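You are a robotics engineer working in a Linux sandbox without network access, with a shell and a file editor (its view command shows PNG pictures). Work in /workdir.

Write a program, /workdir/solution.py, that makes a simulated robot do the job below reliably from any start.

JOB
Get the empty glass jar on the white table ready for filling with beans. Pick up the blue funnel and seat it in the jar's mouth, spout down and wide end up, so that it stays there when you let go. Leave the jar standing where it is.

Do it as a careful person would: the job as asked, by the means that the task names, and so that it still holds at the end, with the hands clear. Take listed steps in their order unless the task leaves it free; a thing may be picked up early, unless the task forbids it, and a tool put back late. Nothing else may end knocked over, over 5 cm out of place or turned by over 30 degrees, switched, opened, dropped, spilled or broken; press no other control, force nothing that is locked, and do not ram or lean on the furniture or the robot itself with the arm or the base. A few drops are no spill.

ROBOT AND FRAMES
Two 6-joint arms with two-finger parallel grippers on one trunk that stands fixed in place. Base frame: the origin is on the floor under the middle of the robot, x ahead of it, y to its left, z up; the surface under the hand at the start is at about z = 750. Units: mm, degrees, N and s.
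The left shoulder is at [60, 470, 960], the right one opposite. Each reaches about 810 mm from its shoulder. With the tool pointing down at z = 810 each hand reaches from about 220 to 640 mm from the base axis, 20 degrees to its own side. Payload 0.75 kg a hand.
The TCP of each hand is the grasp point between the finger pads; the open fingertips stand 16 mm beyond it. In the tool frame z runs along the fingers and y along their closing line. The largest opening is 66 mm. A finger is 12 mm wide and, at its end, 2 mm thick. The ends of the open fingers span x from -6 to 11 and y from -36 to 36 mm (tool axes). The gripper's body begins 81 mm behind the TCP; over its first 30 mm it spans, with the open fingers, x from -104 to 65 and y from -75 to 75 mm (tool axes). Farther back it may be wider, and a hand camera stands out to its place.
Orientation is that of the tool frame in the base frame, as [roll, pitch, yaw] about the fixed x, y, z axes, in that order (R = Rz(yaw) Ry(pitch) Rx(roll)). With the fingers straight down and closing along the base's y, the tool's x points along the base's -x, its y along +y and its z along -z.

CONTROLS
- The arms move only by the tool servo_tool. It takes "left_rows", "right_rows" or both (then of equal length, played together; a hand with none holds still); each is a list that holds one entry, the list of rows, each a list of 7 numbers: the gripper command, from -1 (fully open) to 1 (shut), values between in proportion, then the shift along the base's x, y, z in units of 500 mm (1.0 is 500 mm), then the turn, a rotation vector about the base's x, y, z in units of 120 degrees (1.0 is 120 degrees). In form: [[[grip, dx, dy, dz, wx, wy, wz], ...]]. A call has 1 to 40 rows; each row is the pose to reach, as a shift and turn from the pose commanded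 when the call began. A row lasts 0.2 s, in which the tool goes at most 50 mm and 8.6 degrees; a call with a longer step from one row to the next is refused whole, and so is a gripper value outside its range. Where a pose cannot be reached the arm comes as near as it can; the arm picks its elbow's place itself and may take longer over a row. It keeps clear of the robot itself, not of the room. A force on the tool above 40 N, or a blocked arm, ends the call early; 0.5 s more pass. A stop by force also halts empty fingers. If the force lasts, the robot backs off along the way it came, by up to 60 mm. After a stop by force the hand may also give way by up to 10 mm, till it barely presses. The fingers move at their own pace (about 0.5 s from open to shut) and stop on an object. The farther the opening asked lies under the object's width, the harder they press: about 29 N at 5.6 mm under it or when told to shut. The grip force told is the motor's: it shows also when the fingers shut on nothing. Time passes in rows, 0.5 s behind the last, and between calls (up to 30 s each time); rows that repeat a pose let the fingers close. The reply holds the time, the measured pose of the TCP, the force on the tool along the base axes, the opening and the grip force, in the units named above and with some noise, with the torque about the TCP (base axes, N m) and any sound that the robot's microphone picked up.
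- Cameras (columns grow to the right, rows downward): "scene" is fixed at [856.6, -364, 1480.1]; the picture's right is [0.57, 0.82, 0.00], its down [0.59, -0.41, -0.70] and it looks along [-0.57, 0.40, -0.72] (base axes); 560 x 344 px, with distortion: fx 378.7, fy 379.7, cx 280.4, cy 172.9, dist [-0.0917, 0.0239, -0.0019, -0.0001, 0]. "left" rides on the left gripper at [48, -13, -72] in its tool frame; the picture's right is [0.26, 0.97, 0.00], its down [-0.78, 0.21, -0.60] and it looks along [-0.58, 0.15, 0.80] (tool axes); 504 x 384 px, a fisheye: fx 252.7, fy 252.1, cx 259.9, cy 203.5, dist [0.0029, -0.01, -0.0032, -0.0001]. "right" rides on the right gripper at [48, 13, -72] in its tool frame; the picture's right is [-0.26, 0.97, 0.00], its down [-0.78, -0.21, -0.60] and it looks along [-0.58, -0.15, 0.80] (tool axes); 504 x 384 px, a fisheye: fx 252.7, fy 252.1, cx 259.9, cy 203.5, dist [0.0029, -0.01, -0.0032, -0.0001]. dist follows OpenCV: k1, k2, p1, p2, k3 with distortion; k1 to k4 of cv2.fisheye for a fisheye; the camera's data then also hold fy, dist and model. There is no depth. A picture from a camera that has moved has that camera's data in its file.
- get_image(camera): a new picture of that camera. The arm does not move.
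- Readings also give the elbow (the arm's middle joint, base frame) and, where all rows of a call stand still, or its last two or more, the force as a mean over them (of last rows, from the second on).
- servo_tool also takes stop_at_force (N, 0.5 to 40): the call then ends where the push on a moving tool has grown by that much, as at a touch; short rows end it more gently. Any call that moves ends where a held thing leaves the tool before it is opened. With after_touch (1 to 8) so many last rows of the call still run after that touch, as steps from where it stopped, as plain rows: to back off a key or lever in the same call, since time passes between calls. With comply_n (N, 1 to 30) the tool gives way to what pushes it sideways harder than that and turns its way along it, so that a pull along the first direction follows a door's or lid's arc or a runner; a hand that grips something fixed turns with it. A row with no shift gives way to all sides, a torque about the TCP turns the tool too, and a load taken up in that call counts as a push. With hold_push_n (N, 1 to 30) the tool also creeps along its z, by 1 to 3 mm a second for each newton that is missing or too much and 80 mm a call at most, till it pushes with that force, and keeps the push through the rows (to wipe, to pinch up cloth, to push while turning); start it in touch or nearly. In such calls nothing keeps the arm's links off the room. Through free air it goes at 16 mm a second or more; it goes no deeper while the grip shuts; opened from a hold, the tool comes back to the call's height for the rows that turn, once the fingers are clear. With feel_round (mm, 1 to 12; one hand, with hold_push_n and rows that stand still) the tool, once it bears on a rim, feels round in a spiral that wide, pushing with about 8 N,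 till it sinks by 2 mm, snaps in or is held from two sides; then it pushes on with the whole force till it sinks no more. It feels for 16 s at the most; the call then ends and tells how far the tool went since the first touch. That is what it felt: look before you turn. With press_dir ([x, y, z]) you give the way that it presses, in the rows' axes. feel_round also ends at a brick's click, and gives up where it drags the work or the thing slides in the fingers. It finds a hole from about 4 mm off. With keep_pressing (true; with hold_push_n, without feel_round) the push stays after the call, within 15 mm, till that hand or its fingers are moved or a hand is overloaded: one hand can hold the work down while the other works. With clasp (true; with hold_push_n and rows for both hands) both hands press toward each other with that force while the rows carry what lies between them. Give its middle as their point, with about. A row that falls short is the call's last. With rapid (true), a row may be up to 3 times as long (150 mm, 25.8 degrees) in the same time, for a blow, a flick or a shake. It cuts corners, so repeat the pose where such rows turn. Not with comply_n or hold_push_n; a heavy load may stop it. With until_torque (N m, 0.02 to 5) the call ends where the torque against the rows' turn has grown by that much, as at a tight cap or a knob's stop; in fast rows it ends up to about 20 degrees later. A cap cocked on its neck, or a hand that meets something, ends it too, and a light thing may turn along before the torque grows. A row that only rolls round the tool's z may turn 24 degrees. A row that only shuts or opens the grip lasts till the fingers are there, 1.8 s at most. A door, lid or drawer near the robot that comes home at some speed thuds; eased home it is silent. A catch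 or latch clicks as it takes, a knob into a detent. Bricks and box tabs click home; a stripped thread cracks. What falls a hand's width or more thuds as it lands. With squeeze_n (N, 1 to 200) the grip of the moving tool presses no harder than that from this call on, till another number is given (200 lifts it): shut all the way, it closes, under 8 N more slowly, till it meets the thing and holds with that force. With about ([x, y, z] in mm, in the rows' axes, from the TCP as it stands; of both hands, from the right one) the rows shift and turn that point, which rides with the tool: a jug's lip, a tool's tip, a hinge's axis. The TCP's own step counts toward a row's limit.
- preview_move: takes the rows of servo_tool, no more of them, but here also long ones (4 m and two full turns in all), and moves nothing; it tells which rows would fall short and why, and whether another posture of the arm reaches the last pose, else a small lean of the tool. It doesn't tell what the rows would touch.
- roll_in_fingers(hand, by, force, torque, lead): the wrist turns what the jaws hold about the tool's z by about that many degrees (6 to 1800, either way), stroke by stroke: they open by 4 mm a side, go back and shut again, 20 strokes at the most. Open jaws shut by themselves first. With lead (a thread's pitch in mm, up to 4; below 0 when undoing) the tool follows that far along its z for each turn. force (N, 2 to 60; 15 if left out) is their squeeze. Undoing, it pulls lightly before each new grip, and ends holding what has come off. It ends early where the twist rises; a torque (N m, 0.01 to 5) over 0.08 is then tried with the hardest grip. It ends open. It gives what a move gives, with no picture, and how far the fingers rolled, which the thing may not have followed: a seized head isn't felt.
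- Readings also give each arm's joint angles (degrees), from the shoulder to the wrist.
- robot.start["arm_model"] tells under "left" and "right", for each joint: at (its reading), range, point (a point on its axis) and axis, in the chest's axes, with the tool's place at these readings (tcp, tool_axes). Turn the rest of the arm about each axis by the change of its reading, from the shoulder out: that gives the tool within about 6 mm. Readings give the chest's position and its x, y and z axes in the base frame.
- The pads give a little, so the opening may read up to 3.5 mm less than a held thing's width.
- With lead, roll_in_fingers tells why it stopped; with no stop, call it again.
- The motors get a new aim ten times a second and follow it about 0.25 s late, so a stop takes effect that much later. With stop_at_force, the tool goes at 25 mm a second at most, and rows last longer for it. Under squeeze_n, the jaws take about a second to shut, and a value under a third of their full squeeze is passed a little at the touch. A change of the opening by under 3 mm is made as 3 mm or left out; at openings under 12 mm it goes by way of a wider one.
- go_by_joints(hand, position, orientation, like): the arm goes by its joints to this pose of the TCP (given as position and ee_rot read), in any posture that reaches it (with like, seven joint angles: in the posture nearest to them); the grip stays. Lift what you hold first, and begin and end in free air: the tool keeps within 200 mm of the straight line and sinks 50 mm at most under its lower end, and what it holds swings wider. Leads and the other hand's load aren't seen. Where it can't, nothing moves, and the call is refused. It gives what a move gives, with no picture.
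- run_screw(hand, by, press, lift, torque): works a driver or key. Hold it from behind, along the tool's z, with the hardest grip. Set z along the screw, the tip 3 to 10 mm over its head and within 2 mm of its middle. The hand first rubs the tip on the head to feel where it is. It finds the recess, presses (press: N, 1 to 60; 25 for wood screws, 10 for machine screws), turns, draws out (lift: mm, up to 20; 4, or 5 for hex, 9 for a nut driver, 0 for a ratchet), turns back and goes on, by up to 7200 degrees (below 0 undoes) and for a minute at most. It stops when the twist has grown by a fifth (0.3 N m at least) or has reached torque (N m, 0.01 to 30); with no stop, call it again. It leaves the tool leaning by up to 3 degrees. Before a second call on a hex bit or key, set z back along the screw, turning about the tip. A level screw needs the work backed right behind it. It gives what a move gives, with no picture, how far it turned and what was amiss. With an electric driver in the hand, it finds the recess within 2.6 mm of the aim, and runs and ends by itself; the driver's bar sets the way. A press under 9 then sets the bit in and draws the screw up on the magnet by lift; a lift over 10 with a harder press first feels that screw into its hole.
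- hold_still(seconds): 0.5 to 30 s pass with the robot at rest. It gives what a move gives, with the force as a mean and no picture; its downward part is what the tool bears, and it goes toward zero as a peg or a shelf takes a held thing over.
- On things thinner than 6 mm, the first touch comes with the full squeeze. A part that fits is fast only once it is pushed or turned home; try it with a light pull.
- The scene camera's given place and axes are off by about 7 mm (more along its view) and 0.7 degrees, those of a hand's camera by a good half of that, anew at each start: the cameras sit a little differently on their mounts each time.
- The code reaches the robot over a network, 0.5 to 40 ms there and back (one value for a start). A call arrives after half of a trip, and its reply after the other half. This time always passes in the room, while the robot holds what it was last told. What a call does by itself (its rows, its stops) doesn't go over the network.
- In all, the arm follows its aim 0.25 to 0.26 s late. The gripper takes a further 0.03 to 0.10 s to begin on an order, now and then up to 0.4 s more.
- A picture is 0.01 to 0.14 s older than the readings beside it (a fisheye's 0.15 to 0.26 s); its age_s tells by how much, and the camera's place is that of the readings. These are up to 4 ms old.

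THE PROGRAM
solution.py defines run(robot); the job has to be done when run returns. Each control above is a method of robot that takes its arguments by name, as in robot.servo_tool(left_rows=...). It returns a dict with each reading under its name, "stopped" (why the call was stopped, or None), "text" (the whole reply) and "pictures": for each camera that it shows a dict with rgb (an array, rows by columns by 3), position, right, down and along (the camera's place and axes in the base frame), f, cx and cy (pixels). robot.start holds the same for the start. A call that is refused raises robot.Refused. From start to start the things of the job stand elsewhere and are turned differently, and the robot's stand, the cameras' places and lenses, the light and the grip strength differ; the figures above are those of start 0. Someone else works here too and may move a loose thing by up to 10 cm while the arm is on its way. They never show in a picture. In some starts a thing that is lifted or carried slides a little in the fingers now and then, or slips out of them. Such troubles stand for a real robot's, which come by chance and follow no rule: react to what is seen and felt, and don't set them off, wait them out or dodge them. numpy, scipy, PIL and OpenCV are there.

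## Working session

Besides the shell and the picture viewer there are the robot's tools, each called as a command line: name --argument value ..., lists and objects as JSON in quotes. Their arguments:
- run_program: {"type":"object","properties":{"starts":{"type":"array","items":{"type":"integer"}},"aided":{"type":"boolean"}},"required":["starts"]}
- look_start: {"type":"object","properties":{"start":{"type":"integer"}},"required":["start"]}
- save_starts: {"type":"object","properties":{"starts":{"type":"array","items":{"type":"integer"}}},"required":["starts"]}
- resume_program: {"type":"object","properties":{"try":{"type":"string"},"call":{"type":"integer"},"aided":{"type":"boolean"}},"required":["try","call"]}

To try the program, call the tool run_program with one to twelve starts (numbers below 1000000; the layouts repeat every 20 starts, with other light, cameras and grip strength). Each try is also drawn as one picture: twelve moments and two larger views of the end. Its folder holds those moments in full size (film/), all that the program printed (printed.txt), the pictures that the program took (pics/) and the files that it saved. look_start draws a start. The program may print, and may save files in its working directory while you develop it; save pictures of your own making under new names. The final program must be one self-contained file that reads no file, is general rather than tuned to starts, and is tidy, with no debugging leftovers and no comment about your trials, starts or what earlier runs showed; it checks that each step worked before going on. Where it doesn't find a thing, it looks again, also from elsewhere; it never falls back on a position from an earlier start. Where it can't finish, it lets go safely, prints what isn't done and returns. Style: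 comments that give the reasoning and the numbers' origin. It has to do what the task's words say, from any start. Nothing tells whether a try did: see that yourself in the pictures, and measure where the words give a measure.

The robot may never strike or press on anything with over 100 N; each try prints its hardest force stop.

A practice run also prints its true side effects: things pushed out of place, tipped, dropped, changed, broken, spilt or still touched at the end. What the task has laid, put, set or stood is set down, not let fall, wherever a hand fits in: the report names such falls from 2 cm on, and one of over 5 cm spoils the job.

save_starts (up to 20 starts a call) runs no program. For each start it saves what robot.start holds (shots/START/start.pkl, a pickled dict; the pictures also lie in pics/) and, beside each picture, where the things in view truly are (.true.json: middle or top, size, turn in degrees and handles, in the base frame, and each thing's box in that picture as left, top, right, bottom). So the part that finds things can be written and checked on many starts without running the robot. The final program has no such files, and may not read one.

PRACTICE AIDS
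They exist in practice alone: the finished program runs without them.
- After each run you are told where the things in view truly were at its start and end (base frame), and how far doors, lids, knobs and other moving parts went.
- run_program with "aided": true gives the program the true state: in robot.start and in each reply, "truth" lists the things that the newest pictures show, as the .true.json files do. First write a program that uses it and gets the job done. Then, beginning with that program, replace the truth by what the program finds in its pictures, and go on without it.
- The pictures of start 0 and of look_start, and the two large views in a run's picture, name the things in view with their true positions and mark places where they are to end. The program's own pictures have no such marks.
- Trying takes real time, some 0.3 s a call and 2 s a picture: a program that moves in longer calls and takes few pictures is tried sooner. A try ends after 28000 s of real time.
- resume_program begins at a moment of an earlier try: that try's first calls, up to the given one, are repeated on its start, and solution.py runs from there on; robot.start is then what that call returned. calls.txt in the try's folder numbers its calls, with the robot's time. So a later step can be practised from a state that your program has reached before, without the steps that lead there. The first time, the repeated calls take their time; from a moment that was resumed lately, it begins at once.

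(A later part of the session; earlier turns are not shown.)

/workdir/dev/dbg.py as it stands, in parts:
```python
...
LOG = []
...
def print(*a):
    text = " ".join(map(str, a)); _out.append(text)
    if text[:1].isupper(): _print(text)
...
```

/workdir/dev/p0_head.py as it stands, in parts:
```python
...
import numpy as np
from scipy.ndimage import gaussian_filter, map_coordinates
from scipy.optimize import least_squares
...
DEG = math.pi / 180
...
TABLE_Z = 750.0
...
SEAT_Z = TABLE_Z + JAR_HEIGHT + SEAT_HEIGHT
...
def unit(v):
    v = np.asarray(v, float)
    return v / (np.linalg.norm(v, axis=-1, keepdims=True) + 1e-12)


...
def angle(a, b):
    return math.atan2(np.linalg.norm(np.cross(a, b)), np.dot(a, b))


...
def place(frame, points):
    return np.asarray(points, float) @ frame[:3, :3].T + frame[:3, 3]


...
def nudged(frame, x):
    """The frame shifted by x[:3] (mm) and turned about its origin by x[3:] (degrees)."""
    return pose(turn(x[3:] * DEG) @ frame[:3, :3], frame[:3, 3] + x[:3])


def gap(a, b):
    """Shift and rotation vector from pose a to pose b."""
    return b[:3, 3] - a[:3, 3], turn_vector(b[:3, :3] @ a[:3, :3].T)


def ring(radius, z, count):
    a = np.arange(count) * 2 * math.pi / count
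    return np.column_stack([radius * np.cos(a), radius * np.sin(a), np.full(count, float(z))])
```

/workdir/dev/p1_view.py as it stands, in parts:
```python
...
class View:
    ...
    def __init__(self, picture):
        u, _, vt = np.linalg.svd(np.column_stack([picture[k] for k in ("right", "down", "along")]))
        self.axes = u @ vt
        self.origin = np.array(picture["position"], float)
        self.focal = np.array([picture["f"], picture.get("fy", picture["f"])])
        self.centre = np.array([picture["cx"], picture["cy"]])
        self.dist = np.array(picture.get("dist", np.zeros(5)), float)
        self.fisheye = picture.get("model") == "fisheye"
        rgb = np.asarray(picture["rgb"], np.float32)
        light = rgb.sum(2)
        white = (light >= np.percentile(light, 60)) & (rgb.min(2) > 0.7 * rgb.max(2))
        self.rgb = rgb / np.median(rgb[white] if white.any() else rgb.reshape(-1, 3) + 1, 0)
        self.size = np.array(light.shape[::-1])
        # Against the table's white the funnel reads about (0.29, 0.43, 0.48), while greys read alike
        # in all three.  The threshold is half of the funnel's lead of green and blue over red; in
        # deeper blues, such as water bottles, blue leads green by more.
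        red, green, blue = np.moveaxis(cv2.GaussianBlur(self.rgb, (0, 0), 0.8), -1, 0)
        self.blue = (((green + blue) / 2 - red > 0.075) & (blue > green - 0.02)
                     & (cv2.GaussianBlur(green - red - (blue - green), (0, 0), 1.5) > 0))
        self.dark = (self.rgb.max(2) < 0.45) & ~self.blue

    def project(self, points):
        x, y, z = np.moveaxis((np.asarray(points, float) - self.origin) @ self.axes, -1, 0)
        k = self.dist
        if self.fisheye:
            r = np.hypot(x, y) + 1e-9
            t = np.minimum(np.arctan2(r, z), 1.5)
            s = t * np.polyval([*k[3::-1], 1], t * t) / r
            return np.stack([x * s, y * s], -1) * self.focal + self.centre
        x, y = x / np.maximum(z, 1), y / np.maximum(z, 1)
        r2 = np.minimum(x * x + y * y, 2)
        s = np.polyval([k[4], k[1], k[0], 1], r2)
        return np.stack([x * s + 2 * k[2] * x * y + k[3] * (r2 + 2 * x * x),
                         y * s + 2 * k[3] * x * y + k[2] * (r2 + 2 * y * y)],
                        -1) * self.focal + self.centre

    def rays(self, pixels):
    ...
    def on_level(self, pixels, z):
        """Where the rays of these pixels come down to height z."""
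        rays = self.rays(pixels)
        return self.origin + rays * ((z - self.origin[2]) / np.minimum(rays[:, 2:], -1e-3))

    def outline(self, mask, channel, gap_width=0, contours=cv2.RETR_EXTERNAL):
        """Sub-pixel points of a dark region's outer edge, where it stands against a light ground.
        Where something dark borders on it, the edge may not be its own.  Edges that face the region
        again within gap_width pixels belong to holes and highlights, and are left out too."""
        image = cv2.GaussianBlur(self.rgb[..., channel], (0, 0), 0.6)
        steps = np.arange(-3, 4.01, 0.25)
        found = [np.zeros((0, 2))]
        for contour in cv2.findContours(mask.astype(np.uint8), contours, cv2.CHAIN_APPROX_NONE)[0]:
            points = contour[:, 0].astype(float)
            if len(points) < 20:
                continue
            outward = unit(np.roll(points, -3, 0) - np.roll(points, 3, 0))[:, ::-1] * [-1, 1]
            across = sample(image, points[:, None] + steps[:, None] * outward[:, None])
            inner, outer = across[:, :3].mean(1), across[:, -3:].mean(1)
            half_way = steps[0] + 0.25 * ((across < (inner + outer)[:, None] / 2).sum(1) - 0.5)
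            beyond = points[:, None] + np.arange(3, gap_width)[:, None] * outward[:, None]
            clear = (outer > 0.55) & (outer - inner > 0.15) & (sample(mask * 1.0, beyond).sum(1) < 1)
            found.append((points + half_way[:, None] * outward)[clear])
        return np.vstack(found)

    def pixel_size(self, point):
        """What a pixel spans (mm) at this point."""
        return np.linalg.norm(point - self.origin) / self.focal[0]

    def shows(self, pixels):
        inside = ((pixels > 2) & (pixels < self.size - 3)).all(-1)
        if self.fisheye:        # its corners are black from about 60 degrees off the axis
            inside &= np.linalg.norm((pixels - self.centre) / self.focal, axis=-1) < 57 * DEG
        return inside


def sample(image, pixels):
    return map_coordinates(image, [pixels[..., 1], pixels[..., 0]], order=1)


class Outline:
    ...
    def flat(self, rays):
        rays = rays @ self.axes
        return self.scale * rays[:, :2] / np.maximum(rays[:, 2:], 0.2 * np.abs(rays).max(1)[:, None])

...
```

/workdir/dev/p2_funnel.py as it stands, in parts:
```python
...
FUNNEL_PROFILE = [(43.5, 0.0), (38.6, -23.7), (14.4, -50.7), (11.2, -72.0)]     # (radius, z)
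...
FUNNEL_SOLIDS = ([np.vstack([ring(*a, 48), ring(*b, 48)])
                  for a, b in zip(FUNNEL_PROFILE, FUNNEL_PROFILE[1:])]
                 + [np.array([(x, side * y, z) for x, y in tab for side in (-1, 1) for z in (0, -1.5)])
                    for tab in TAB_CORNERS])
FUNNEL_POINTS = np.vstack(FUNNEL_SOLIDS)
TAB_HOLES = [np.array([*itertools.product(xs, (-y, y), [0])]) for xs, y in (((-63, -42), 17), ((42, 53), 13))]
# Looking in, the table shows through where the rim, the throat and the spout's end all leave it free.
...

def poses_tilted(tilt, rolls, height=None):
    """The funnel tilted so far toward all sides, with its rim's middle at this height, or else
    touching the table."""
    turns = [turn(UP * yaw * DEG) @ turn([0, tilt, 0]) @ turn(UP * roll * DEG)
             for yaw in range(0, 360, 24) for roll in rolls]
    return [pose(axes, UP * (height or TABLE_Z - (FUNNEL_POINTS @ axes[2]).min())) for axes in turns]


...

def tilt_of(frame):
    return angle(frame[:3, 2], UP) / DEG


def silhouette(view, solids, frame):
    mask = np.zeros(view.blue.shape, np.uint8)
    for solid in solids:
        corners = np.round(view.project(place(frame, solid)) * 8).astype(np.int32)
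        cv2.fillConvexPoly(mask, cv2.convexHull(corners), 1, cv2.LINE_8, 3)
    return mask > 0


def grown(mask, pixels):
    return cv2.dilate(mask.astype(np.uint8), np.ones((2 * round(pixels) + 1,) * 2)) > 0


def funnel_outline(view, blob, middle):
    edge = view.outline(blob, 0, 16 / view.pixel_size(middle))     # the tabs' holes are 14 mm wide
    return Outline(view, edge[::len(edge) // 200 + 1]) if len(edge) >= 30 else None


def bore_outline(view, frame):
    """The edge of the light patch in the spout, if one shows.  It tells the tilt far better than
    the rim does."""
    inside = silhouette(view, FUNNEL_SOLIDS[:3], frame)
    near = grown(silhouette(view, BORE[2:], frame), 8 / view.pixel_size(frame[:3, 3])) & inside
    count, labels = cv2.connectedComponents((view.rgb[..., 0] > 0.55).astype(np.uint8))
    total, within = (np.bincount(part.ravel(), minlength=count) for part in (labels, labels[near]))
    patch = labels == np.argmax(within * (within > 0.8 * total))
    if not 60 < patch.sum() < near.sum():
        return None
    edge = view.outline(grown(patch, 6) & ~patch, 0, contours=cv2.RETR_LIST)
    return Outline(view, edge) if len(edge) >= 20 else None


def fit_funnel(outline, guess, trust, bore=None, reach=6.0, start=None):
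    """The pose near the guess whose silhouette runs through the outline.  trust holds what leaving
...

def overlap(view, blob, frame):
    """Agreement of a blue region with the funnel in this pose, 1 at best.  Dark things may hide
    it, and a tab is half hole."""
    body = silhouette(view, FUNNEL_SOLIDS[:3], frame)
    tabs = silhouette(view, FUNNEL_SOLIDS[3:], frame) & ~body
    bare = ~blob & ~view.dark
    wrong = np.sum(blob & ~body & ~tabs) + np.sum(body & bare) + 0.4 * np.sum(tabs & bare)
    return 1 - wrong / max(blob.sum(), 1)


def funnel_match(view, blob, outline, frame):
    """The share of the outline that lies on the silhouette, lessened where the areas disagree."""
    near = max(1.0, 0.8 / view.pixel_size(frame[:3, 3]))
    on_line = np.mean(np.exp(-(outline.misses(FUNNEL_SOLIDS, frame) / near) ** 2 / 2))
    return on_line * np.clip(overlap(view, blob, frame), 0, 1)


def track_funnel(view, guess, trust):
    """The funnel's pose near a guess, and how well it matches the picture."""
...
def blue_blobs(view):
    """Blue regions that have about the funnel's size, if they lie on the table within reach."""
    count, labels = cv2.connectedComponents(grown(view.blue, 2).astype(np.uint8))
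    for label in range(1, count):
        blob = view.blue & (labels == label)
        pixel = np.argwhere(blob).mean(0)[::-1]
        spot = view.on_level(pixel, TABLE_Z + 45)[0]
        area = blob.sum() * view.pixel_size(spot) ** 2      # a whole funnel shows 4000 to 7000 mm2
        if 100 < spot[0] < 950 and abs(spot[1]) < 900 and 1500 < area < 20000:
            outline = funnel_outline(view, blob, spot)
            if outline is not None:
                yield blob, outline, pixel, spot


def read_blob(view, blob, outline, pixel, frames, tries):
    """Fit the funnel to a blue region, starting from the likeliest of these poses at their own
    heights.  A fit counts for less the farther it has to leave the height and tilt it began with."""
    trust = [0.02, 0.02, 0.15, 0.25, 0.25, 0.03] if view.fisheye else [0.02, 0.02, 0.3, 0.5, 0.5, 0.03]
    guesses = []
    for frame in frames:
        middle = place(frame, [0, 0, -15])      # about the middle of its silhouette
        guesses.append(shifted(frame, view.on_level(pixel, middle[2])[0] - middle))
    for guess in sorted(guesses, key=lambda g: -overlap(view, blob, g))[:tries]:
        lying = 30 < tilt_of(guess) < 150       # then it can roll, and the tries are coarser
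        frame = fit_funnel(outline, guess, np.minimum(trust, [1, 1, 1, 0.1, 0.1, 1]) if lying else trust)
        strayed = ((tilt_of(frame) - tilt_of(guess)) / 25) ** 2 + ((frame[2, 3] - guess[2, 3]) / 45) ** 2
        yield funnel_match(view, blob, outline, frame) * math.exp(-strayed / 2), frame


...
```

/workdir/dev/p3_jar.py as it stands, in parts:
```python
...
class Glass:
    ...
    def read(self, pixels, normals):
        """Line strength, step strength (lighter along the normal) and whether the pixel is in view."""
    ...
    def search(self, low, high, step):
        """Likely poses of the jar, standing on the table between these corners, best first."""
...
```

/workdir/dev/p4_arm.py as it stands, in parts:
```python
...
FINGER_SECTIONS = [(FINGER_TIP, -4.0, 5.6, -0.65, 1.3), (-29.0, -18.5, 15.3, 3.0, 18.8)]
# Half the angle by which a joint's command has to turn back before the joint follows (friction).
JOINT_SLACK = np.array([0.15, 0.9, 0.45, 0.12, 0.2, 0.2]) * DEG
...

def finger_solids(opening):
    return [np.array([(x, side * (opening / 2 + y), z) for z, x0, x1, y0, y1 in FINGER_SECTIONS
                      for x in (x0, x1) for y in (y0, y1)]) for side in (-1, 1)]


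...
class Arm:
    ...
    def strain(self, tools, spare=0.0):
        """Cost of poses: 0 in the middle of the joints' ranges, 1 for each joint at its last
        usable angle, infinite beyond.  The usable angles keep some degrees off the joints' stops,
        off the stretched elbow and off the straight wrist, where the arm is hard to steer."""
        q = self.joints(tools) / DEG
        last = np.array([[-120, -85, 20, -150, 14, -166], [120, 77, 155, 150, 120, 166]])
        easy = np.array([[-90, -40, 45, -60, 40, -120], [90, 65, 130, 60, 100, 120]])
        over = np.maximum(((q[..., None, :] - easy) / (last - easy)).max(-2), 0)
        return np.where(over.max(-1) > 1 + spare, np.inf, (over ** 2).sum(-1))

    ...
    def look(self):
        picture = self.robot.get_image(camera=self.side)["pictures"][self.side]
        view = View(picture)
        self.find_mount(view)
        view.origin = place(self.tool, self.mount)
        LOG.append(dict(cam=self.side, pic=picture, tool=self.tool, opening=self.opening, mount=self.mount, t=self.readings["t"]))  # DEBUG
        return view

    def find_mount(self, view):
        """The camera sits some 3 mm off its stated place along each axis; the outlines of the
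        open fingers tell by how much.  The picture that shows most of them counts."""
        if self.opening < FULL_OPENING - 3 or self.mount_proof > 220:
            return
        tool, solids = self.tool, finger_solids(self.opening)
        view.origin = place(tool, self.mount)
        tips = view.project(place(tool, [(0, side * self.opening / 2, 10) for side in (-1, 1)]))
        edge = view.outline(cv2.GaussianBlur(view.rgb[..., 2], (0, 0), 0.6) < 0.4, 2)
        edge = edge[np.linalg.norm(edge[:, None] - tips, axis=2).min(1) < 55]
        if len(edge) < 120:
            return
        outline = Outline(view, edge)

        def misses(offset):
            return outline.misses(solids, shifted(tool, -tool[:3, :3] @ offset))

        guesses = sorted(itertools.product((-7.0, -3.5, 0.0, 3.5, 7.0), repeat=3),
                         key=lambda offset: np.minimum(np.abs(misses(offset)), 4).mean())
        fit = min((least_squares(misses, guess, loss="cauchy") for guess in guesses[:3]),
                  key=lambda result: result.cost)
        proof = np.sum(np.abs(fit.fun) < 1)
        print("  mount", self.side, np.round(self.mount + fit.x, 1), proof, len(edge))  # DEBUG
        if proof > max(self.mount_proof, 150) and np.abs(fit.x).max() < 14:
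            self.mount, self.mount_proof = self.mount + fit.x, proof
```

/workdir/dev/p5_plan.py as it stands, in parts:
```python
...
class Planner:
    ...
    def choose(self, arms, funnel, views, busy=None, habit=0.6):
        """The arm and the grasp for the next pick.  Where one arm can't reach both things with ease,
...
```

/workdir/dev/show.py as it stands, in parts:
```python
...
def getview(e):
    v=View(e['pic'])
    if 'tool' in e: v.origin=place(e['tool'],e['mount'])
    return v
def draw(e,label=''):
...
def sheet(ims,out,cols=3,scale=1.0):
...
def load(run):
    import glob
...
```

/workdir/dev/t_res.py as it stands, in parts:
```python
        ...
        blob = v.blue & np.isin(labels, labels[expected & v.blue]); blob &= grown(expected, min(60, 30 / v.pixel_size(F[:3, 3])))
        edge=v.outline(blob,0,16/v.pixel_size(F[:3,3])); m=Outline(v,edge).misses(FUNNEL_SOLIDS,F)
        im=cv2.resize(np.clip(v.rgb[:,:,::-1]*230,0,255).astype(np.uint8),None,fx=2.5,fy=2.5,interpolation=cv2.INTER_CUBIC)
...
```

View /workdir/v/z.png

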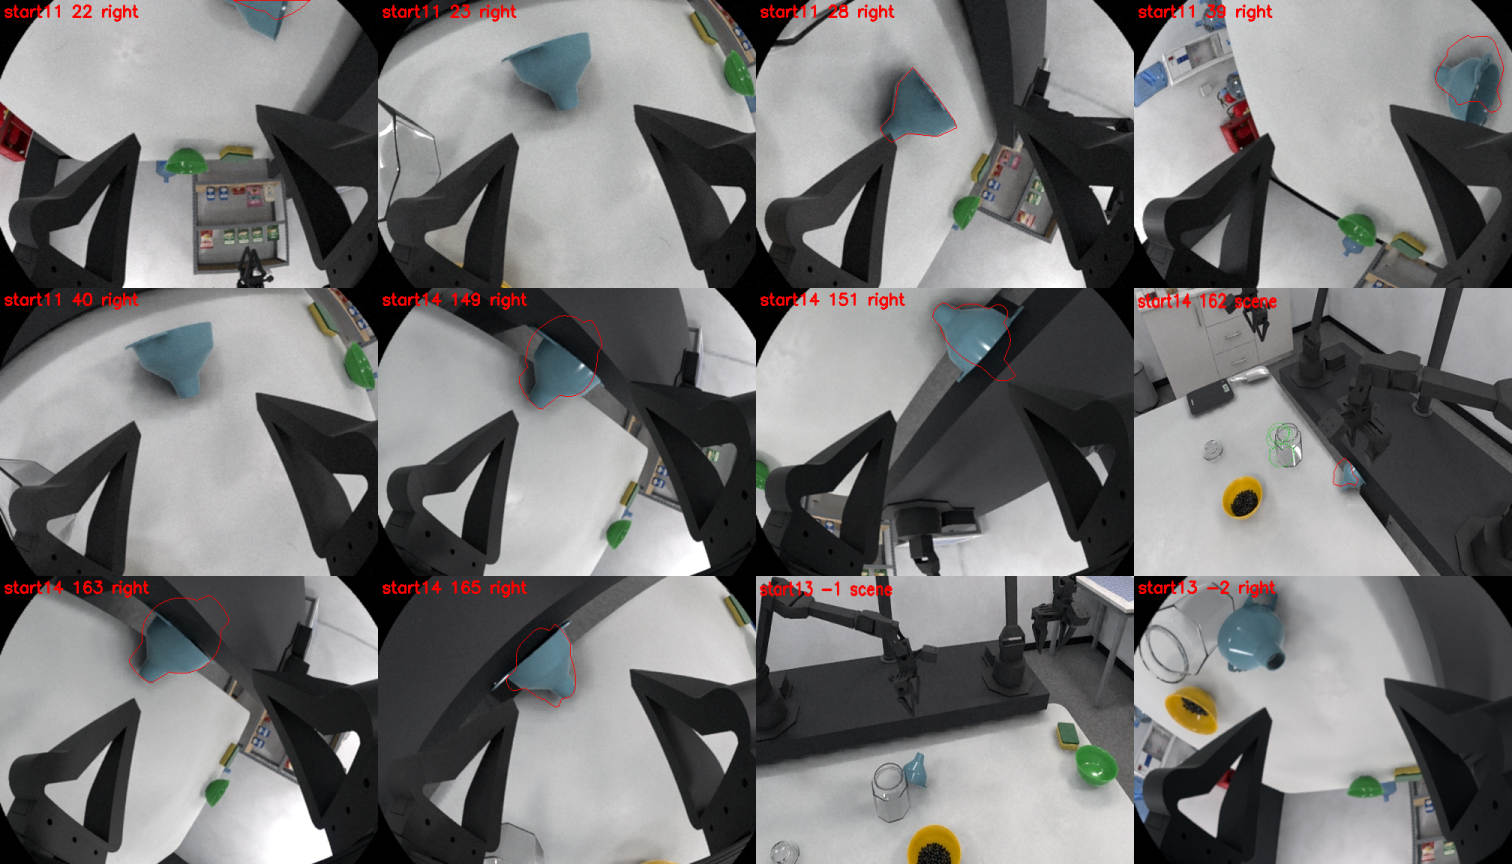

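```bash
cd /workdir/dev; cat > t_force.py <<'EOF'
import re,glob,numpy as np
R=[]
for f in glob.glob('../runs/*/debug.txt'):
    for l in open(f):
        m=re.search(r'n (\d+) miss \[(.*?)\].* F \[(.*?)\] q \[(.*?)\]',l)
        if m: R.append([int(m[1]),np.linalg.norm([float(x) for x in m[2].split()]),np.linalg.norm([float(x) for x in m[3].split(',')]),*[int(x) for x in m[4].split()]])
R=np.array(R)
for lo in range(10,140,10):
    s=(R[:,5]>=lo)&(R[:,5]<lo+10)&(R[:,0]<6)
    if s.any(): print(lo,s.sum(),'F',np.percentile(R[s,2],[50,90,100]).round(),'miss',np.percentile(R[s,1],[50,90,100]).round(1))
EOF
python t_force.py
cat > t_cover.py <<'EOF'
import sys; sys.argv=['x']
exec(open('show.py').read().split("if __name__")[0])
ims=[]
for run,i in (('007_start8',3),('007_start8',5),('007_start8',19),('007_start10',3),('007_start10',5),('007_start10',17)):
    e=load(run)[i]; v=getview(e); im=np.clip(v.rgb[:,:,::-1]*230,0,255).astype(np.uint8).copy()
    S=[(18,-7,9,-3,4),(-10,-25,16,-3,28),(-45,-40,28,-3,50)]
    sol=[np.array([(x,side*(e['opening']/2+y),z) for z,x0,x1,y0,y1 in S for x in (x0,x1) for y in (y0,y1)]) for side in(-1,1)]
    m=silhouette(v,sol,e['tool']).astype(np.uint8)
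    cv2.drawContours(im,cv2.findContours(m,cv2.RETR_EXTERNAL,cv2.CHAIN_APPROX_NONE)[0],-1,(0,0,255),1); ims.append(im)
sheet(ims,'/workdir/v/z.png',3,0.8)
EOF
python t_cover.py
```

```text
20 2 F [11. 13. 14.] miss [3.6 5.3 5.8]
30 12 F [30. 33. 38.] miss [2.  7.8 7.9]
40 50 F [11. 30. 31.] miss [1.9 7.  8.9]
50 117 F [11. 25. 29.] miss [ 1.8  6.3 13.6]
60 161 F [ 9. 21. 26.] miss [ 1.6  4.5 14.8]
70 57 F [ 8. 20. 23.] miss [1.6 5.5 7.9]
80 21 F [ 9. 11. 20.] miss [1.9 3.7 7.7]
90 78 F [ 8. 17. 19.] miss [1.5 3.4 8.9]
100 27 F [ 9. 15. 17.] miss [1.1 2.8 6.7]
110 8 F [11. 13. 13.] miss [1.6 2.3 3.4]
120 17 F [ 8. 13. 14.] miss [1.5 2.2 3.6]
130 2 F [6. 7. 7.] miss [0.7 0.8 0.9]
```

View /workdir/v/z.png

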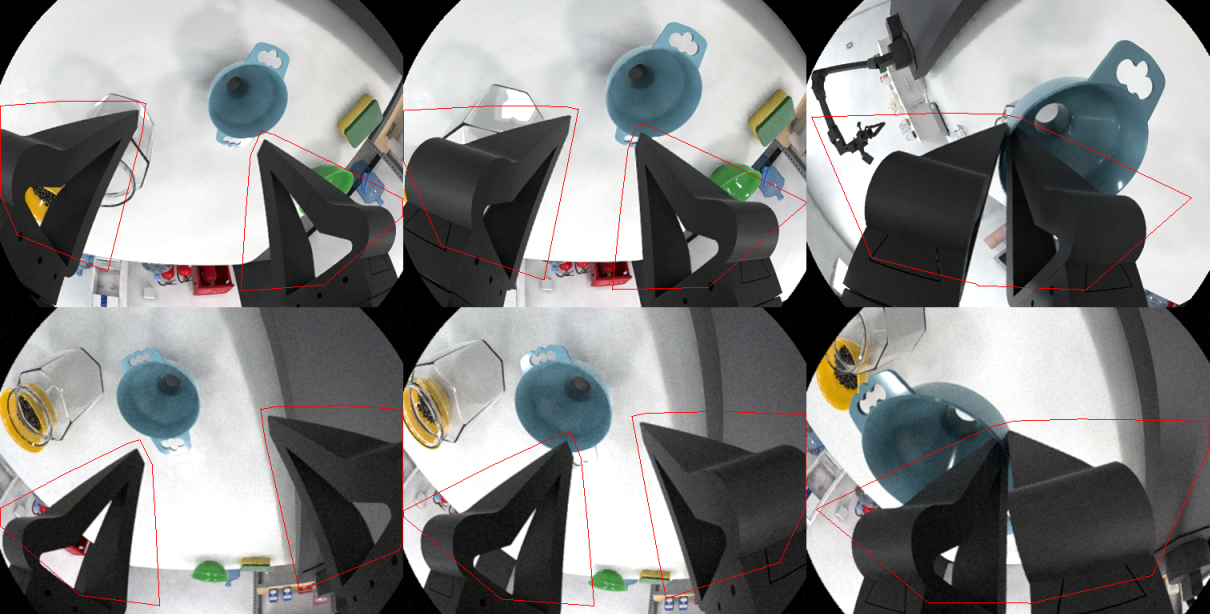

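```bash
cd /workdir/dev; cp -r . ../dev_v1; python - <<'EOF'
s=open('p1_view.py').read()
a=s.index('        self.dark = '); b=s.index('    def project')
s=s[:a]+'''        self.dark = (self.rgb.max(2) < 0.45) & ~self.blue
        self.covered = np.zeros_like(self.dark)     # where the camera's own fingers may be

'''+s[b:]
a=s.index('    def outline('); b=s.index('    def pixel_size')
s=s[:a]+'''    def outline(self, mask, gap_width=0, contours=cv2.RETR_EXTERNAL):
        """Sub-pixel points of a region's edge, where the colour is half-way to that of the ground.
        Where a finger borders on it, the edge is not its own.  Edges that face the region again
        within gap_width pixels belong to holes and highlights, and are left out too."""
        image = cv2.GaussianBlur(self.rgb, (0, 0), 0.6)
        steps = np.arange(-3, 4.01, 0.25)
        found = [np.zeros((0, 2))]
        for contour in cv2.findContours(mask.astype(np.uint8), contours, cv2.CHAIN_APPROX_NONE)[0]:
            points = contour[:, 0].astype(float)
            if len(points) < 20:
                continue
            outward = unit(np.roll(points, -3, 0) - np.roll(points, 3, 0))[:, ::-1] * [-1, 1]
            probes = points[:, None] + steps[:, None] * outward[:, None]
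            across = np.stack([sample(image[..., i], probes) for i in range(3)], -1)
            inner = across[:, :3].mean(1, keepdims=True)
            step = across[:, -3:].mean(1, keepdims=True) - inner
            contrast = np.linalg.norm(step, axis=-1)
            half_way = steps[0] + 0.25 * ((((across - inner) * unit(step)).sum(-1) < contrast / 2).sum(1) - 0.5)
            beyond = points[:, None] + np.arange(3, gap_width)[:, None] * outward[:, None]
            clear = ((contrast[:, 0] > 0.15) & self.shows(probes[:, -1])
                     & (sample(self.covered * 1.0, probes[:, -1]) == 0) & (sample(mask * 1.0, beyond).sum(1) < 1))
            found.append((points + half_way[:, None] * outward)[clear])
        return np.vstack(found)

'''+s[b:]
s=s.replace('''        return self.scale * rays[:, :2] / np.maximum(rays[:, 2:], 0.2 * np.abs(rays).max(1)[:, None])''','''        return self.scale * rays[..., :2] / np.maximum(rays[..., 2:], 0.2 * np.abs(rays).max(-1)[..., None])''')
s=s.replace('''        if self.fisheye:        # its corners are black from about 60 degrees off the axis
            inside &= np.linalg.norm((pixels - self.centre) / self.focal, axis=-1) < 57 * DEG''','''        if self.fisheye:        # its corners are black from about 60 degrees off the axis
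            inside &= np.linalg.norm((pixels - self.centre) / self.focal, axis=-1) < 57 * DEG''')
open('p1_view.py','w').write(s)

s=open('p2_funnel.py').read()
a=s.index('def poses_tilted'); b=s.index('def tilt_of')
s=s[:a]+'''def poses_tilted(tilts, rolls, yaws=range(0, 360, 15), height=None):
    """The funnel tilted, rolled about its axis and turned by these angles in all combinations,
    with its rim's middle at this height, or else touching the table."""
    angles = list(itertools.product(yaws, tilts, rolls))
    frames = np.tile(np.eye(4), (len(angles), 1, 1))
    frames[:, :3, :3] = Rotation.from_euler("ZYZ", angles, degrees=True).as_matrix()
    frames[:, 2, 3] = height or TABLE_Z - (frames[:, 2, :3] @ FUNNEL_POINTS.T).min(1)
    return frames


# It can rest on its spout, on its rim, or on its side, where the line from the spout's end to the
# cone's edge is level.  Leaning on something, it can have any tilt, but that is less likely.
LYING_TILT = math.atan2(*np.subtract(FUNNEL_PROFILE[1], FUNNEL_PROFILE[3])[::-1]) / DEG
ROLLS = range(0, 360, 20)
POSE_KINDS = [(1.0, poses_tilted([0], [0])), (1.0, poses_tilted([180], [0])),      # (likelihood, poses)
              (1.0, poses_tilted([LYING_TILT], ROLLS)), (0.75, poses_tilted([30, 90, 115, 140, 160], ROLLS))]
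SEATED_KIND = (1.0, poses_tilted([0, 15, 30], ROLLS, range(0, 360, 45), SEAT_Z))


'''+s[b:]
s=s.replace("view.outline(blob, 0, 16 /","view.outline(blob, 16 /").replace("view.outline(grown(patch, 6) & ~patch, 0, contours","view.outline(grown(patch, 6) & ~patch, contours")
a=s.index('def overlap'); b=s.index('def funnel_match')
s=s[:a]+'''def overlap(view, blob, frame):
    """Agreement of a blue region with the funnel in this pose, 1 at best.  Fingers may hide it,
    the spout's inside is not blue, and a tab is half hole."""
    body = silhouette(view, FUNNEL_SOLIDS[:3], frame)
    tabs = silhouette(view, FUNNEL_SOLIDS[3:], frame) & ~body
    bare = ~binary_fill_holes(blob | view.covered)
    wrong = np.sum(blob & ~body & ~tabs) + np.sum(body & bare) + 0.4 * np.sum(tabs & bare)
    return 1 - wrong / max(blob.sum(), 1)


'''+s[b:]
a=s.index('def read_blob')
s=s[:a]+'''def likeliest(view, outline, pixel, frames, count):
    """Of these poses at their own heights, the few that are likeliest for an outline.  Each is laid
    on it by how far its silhouette reaches in each direction, with shift and size left free."""
    frames = np.array(frames)
    middles = frames[:, :3, 3] - 20 * frames[:, :3, 2]      # about the middle of its silhouette
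    ray = view.rays(pixel)[0]
    depths = (middles[:, 2:] - view.origin[2]) / ray[2]
    frames[:, :3, 3] += view.origin + depths * ray - middles
    corners = FUNNEL_CORNERS @ np.swapaxes(frames[:, :3, :3], 1, 2) + frames[:, None, :3, 3]
    ways = ring(1, 0, 24)[:, :2]
    reach = (outline.points @ ways.T).max(0)
    reaches = (outline.flat(corners - view.origin).astype(np.float32) @ ways.T.astype(np.float32)).max(1)
    shifts = (reach - reaches) @ ways / 12
    sizes = reach.mean() / reaches.mean(1, keepdims=True)
    misses = np.abs(sizes * reaches + shifts @ ways.T - reach).mean(1) / reach.mean() + (sizes[:, 0] - 1) ** 2
    frames[:, :3, 3] += depths * shifts @ outline.axes[:, :2].T / outline.scale
    chosen = []
    for _ in range(count):
        chosen.append(frames[np.argmin(misses)])
        misses[np.linalg.norm(frames[:, :3, :3] - chosen[-1][:3, :3], axis=(1, 2)) < 0.9] = np.inf     # 37 degrees
    return chosen


def read_blob(view, blob, outline, guess):
    """Fit the funnel to a blue region.  A fit counts for less the farther it has to leave the
    height and the tilt that it began with."""
    tilting = 0.1 if 20 < tilt_of(guess) < 170 else 0.25 if view.fisheye else 0.5
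    frame = fit_funnel(outline, guess, [0.02, 0.02, 0.15 if view.fisheye else 0.3, tilting, tilting, 0.03], reach=4)
    strayed = ((tilt_of(frame) - tilt_of(guess)) / 25) ** 2 + ((frame[2, 3] - guess[2, 3]) / 45) ** 2
    return funnel_match(view, blob, outline, frame) * math.exp(-strayed / 2), frame


def find_funnel(view, others=(), jar=None):
    """The funnel's pose in this view, or None.  One silhouette can fit a standing and a lying
    funnel alike, so other views of it help to choose."""
    readings = []
    for blob, outline, pixel in blue_blobs(view):
        over_jar = jar is not None and np.linalg.norm(view.on_level(pixel, SEAT_Z - 15)[0, :2] - jar[:2, 3]) < 70
        for likelihood, frames in POSE_KINDS + [SEATED_KIND] * int(over_jar):
            for guess in likeliest(view, outline, pixel, frames, 2 if len(frames) < 50 else 6):
                match, frame = read_blob(view, blob, outline, guess)
                readings += [(match * likelihood, frame)] * int(match > 0.5)
    readings = sorted(readings, key=lambda reading: -reading[0])[:8]
    scores = np.array([match for match, _ in readings])
    for other in others:
        seconds = np.zeros(len(readings))
        for blob, outline, pixel in blue_blobs(other):
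            for i, (_, frame) in enumerate(readings):
                guess = likeliest(other, outline, pixel, [frame], 1)[0]
                if np.linalg.norm(gap(frame, guess)[0]) < 80:
                    match, second = read_blob(other, blob, outline, guess)
                    seconds[i] = max(seconds[i], match * (angle(frame[:3, 2], second[:3, 2]) < 20 * DEG))
        scores *= 0.3 + seconds
    print("  readings", [(round(float(m), 2), round(float(s), 2), round(tilt_of(f)), round(f[2, 3])) for (m, f), s in zip(readings, scores)])  # DEBUG
    return readings[np.argmax(scores)][1] if readings else None
'''
s=s.replace("yield blob, outline, pixel, spot","yield blob, outline, pixel")
s=s.replace('''TAB_HOLES =''','''FUNNEL_CORNERS = np.vstack([ring(*FUNNEL_PROFILE[i], count) for i, count in ((0, 20), (1, 20), (3, 10))]
                           + [solid[::2] for solid in FUNNEL_SOLIDS[3:]])       # a coarse hull
TAB_HOLES =''')
open('p2_funnel.py','w').write(s)
s=open('p0_head.py').read()
s=s.replace("from scipy.ndimage import gaussian_filter, map_coordinates","from scipy.ndimage import binary_fill_holes, gaussian_filter, map_coordinates")
open('p0_head.py','w').write(s)
s=open('p4_arm.py').read()
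s=s.replace('''# Half the angle by which''','''FINGER_BOUNDS = [(18, -7, 9, -3, 4), (-10, -25, 16, -3, 28), (-45, -40, 28, -3, 50), (-70, -70, 0, -3, 50)]
# Half the angle by which''')
s=s.replace('''def finger_solids(opening):
    return [np.array([(x, side * (opening / 2 + y), z) for z, x0, x1, y0, y1 in FINGER_SECTIONS''','''def finger_solids(opening, sections=FINGER_SECTIONS):
    return [np.array([(x, side * (opening / 2 + y), z) for z, x0, x1, y0, y1 in sections''')
s=s.replace('''        view.origin = place(self.tool, self.mount)
        LOG''','''        view.origin = place(self.tool, self.mount)
        view.covered = grown(view.dark, 1) & silhouette(view, finger_solids(self.opening, FINGER_BOUNDS), self.tool)
        LOG''')
s=s.replace("0.6) < 0.4, 2)","0.6) < 0.4)")
s=s.replace("last = np.array([[-120, -85, 20,","last = np.array([[-120, -85, 30,").replace("easy = np.array([[-90, -40, 45,","easy = np.array([[-90, -40, 55,")
open('p4_arm.py','w').write(s)
s=open('show.py').read()
s=s.replace("    if 'tool' in e: v.origin=place(e['tool'],e['mount'])","    if 'tool' in e: v.origin=place(e['tool'],e['mount']); v.covered=grown(v.dark,1)&silhouette(v,finger_solids(e['opening'],FINGER_BOUNDS),e['tool'])")
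open('show.py','w').write(s)
EOF
cat > t_find.py <<'EOF'
import sys,time; args=sys.argv[1:]; sys.argv=['x']
exec(open('show.py').read().split("if __name__")[0])
ims=[]
for a in args:
    run,_,idx=a.partition(':'); L=load(run)
    for i in eval(f'[{idx}]'):
        e=dict(L[i]); v=getview(e); t=time.time(); F=find_funnel(v); e['funnel']=F; e['jar']=None
        print(run,i,None if F is None else (F[:3,3],F[:3,2]/DEG,round(tilt_of(F))),round(time.time()-t,1)); ims.append(draw(e,f'{run[-7:]} {i}'))
sheet(ims,'/workdir/v/z.png',4,0.75)
EOF
python t_find.py 008_start11:20,23,28,37,40 008_start14:149,151,162,163,165 008_start13:-1,-2;  python t_held.py "006_start0:8,9,12,19" "006_start0:28,29,33,35" "006_start0:45,47,52" "006_start1:8,10,14" 2>&1 | grep -v -i -e warn -e "ret = " -e "return _m" | cut -c1-50
```

```text
  readings [(0.87, 0.87, 58, 799), (0.86, 0.86, 60, 812), (0.86, 0.86, 58, 800), (0.85, 0.85, 59, 804), (0.52, 0.52, 72, 797), (0.51, 0.51, 74, 794), (0.45, 0.45, 86, 806), (0.44, 0.44, 86, 817)]
008_start11 20 (array([312.6,  15.3, 798.8]), array([-48.5,   2. ,  30.5]), 58) 0.6
  readings [(0.72, 0.72, 59, 810), (0.7, 0.7, 58, 812), (0.69, 0.69, 59, 810), (0.67, 0.67, 60, 807), (0.59, 0.59, 56, 814), (0.53, 0.53, 60, 810)]
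008_start11 23 (array([339.3,  30.2, 809.7]), array([-49.2,   1.1,  29.3]), 59) 0.9
  readings [(0.76, 0.76, 59, 809), (0.76, 0.76, 61, 808), (0.75, 0.75, 60, 810), (0.71, 0.71, 59, 805)]
008_start11 28 (array([341.6,  29.6, 809. ]), array([-49.2,   2.8,  29.3]), 59) 0.7
  readings [(0.87, 0.87, 60, 812), (0.86, 0.86, 57, 800), (0.85, 0.85, 59, 804), (0.85, 0.85, 60, 807), (0.52, 0.52, 73, 793), (0.51, 0.51, 75, 796), (0.45, 0.45, 85, 805), (0.45, 0.45, 86, 817)]
008_start11 37 (array([274.8,  50.4, 811.6]), array([-48.8,   8.3,  28.9]), 60) 0.7
  readings [(0.71, 0.71, 59, 810), (0.67, 0.67, 58, 812), (0.66, 0.66, 59, 809), (0.66, 0.66, 56, 814), (0.61, 0.61, 55, 815)]
008_start11 40 (array([298.2,  57.9, 809.6]), array([-48.7,   6.7,  29.5]), 59) 0.8
  readings [(0.74, 0.74, 60, 810), (0.74, 0.74, 62, 807), (0.72, 0.72, 55, 811), (0.7, 0.7, 61, 809), (0.69, 0.69, 61, 808), (0.65, 0.65, 56, 812)]
008_start14 149 (array([191.8,  20.1, 810. ]), array([-49.7,   1.5,  28.4]), 60) 0.8
  readings [(0.75, 0.75, 61, 806), (0.75, 0.75, 61, 806), (0.73, 0.73, 61, 805), (0.72, 0.72, 61, 806), (0.72, 0.72, 61, 806), (0.72, 0.72, 61, 806)]
008_start14 151 (array([182.6,  12. , 805.5]), array([-50.2,   2.1,  27.5]), 61) 0.8
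  readings [(0.85, 0.85, 63, 811), (0.84, 0.84, 66, 798), (0.83, 0.83, 63, 810), (0.83, 0.83, 66, 799), (0.82, 0.82, 63, 804), (0.41, 0.41, 87, 801), (0.4, 0.4, 122, 796), (0.4, 0.4, 122, 796)]
008_start14 162 (array([189.1,  37. , 810.9]), array([-51.2,   1.5,  25.7]), 63) 0.6
  readings [(0.74, 0.74, 61, 804), (0.71, 0.71, 63, 805), (0.71, 0.71, 63, 805), (0.7, 0.7, 62, 806)]
008_start14 163 (array([193.8,  28.8, 803.5]), array([-50.1,   1.5,  27.7]), 61) 0.8
  readings [(0.59, 0.59, 67, 794), (0.58, 0.58, 67, 794), (0.57, 0.57, 67, 795), (0.55, 0.55, 67, 795), (0.53, 0.53, 67, 798)]
008_start14 165 (array([187.9,  19. , 793.8]), array([-52.7,   2.8,  22.4]), 67) 0.7
  readings [(0.61, 0.61, 136, 778), (0.59, 0.59, 134, 778), (0.56, 0.56, 122, 807), (0.39, 0.39, 93, 803), (0.38, 0.38, 93, 810)]
008_start13 -1 (array([366.4,  11.4, 778. ]), array([ 28.2, -28. , -41.3]), 136) 0.6
  readings [(0.66, 0.66, 136, 773)]
008_start13 -2 (array([363.4,   9.9, 772.9]), array([ 26.6, -29.4, -41.4]), 136) 0.8
8 0.84 [-0.1  0.2  0.1] [ 0.3 -0.  -0.3] None 0.07
9 0.76 [0.  0.3 0.1] [ 0.4  0.1 -0.5] (84, [np.flo
12 0.77 [0.2 0.1 0. ] [ 0.4  0.1 -0.3] (76, [np.fl
19 0.81 [-1.8 -0.5 -1.2] [2.3 1.4 1.8] None 0.06

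28 0.75 [ 0.  -0.1  0. ] [-0.1  0.   0.1] None 0.0
29 0.7 [ 1.5 -1.2 -0. ] [-1.3 -1.2  2.2] (81, [np.
33 0.72 [ 1.3 -1.2  0. ] [-1.5 -1.3  2.4] (76, [np
35 0.8 [ 1.5 -1.3 -0.1] [-1.5 -1.3  2.2] (101, [np

45 0.92 [-0.1 -0.   0. ] [-0.   0.5 -0. ] (90, [np
47 0.88 [ 0.  -0.1  0.1] [ 0.1  0.4 -0.2] (97, [np
52 0.82 [-0.  -0.   0.2] [ 0.1  0.6 -0. ] (90, [np

8 0.9 [0.  0.3 0.3] [ 0.6 -0.1 -0.6] None 0.07
10 0.86 [0.4 0.8 0.8] [ 2.  -2.2 -1.6] (77, [np.fl
14 0.87 [0.6 0.9 0.7] [ 1.4 -2.1 -1.2] (71, [np.fl
```

View /workdir/v/z.png

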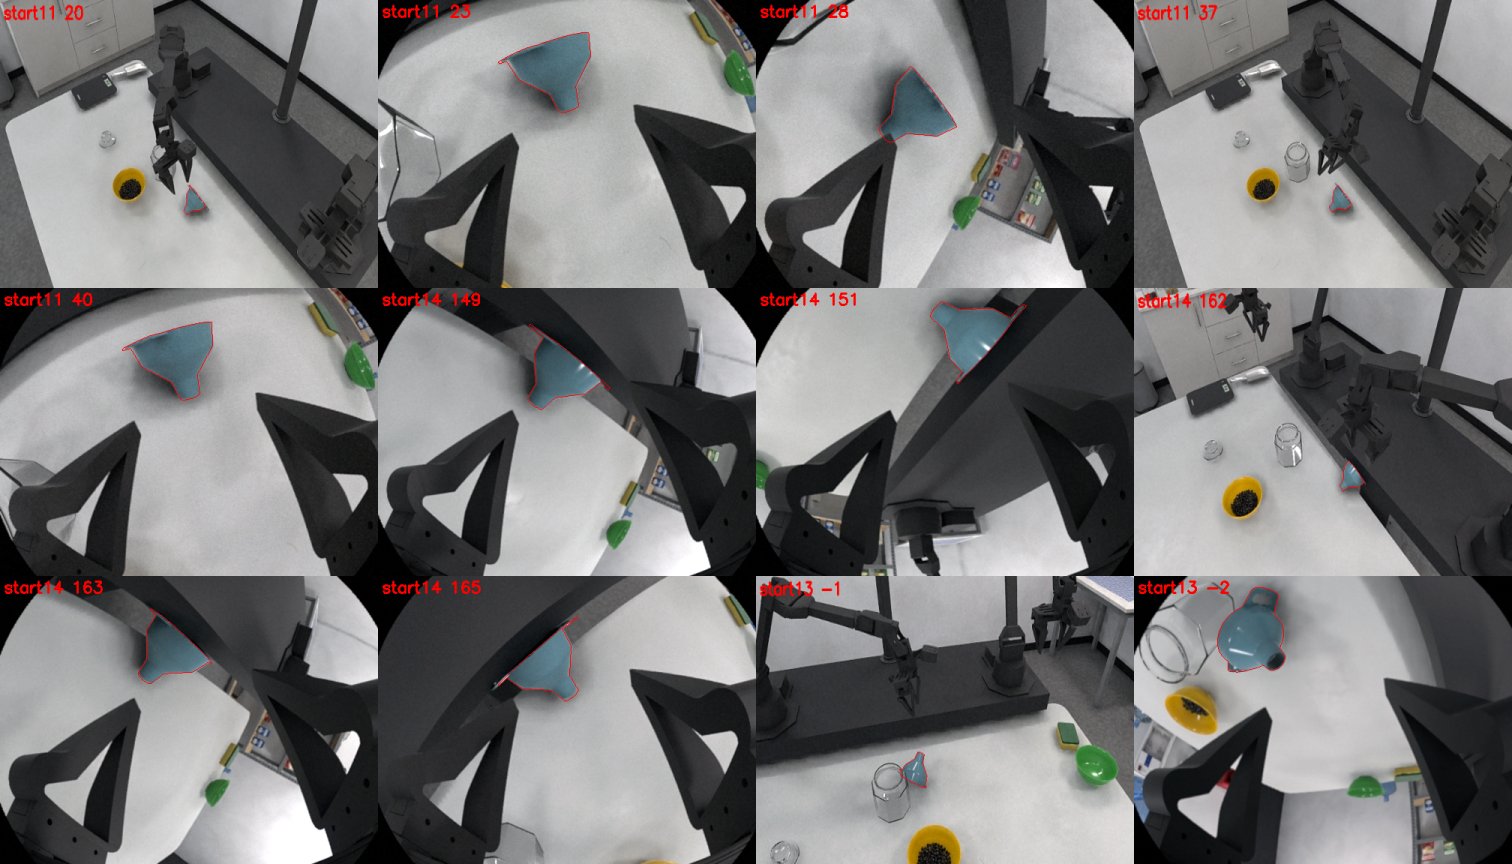

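```bash
cd /workdir/dev; cat > t_prof.py <<'EOF'
import sys,time,io,contextlib; sys.argv=['x']
exec(open('show.py').read().split("if __name__")[0])
D=[]
for run,idx in (('008_start11',(23,28,40)),('008_start14',(149,151,163)),('008_start13',(-2,)),('007_start8',(3,10,12)),('007_start9',(3,10))):
    L=load(run)
    for i in idx:
        v=getview(L[i])
        with contextlib.redirect_stdout(io.StringIO()): F=find_funnel(v)
        F,m=track_funnel(v,F,[.02]*6)
        b=min(blue_blobs(v),key=lambda b:np.linalg.norm(b[2]-v.project(F[:3,3])))
        D.append((funnel_outline(v,b[0]|silhouette(v,TAB_HOLES,F),F[:3,3]),F,v.pixel_size(F[:3,3])))
def solids(P): return [np.vstack([ring(*a,48),ring(*b,48)]) for a,b in zip(P,P[1:])]+FUNNEL_SOLIDS[3:]
for P0 in ([(43.5,0),(38.6,-23.7),(14.4,-50.7),(11.2,-72)],[(43.5,0),(41.5,-5),(39.5,-21),(36,-28),(17,-47),(13.5,-55),(11.2,-72)]):
    n=len(P0)*2-2
    def res(x):
        S=solids([P0[0]]+list(np.array(P0[1:])+x[:n].reshape(-1,2)))
        return np.concatenate([o.misses(S,nudged(F,x[n+6*k:n+6*k+6])) for k,(o,F,p) in enumerate(D)]+[x[:n]*.2,x[n:]*.1])
    r0=res(np.zeros(n+6*len(D))); r=least_squares(res,np.zeros(n+6*len(D)),loss='cauchy',max_nfev=12)
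    print((np.array(P0[1:])+r.x[:n].reshape(-1,2)).round(1).tolist(),np.mean(np.exp(-r0**2/2)),np.mean(np.exp(-r.fun**2/2)))
EOF
time python t_prof.py; python t_res.py 2>/dev/null; sed -i 's/v.outline(blob,0,16/v.outline(blob,16/; s/F=e\[.funnel.\]/F=find_funnel(v)/' t_res.py; python t_res.py 008_start11:23,28 | grep -v readings
```

```text
[[38.8, -26.2], [15.7, -51.2], [11.7, -72.4]] 0.8263988007451563 0.8776502800809681
[[42.1, -5.8], [39.0, -25.4], [37.1, -27.9], [15.7, -50.9], [15.0, -54.5], [11.7, -72.2]] 0.8305564305042938 0.8806346987932692
23 319 0.947078248384781 [-3.4 -0.4  0.1  0.4  0.9]
28 217 0.9360208062418726 [-2.3 -0.3  0.   0.5  0.8]
real	0m17.765s
user	0m19.908s
sys	0m0.179s
```

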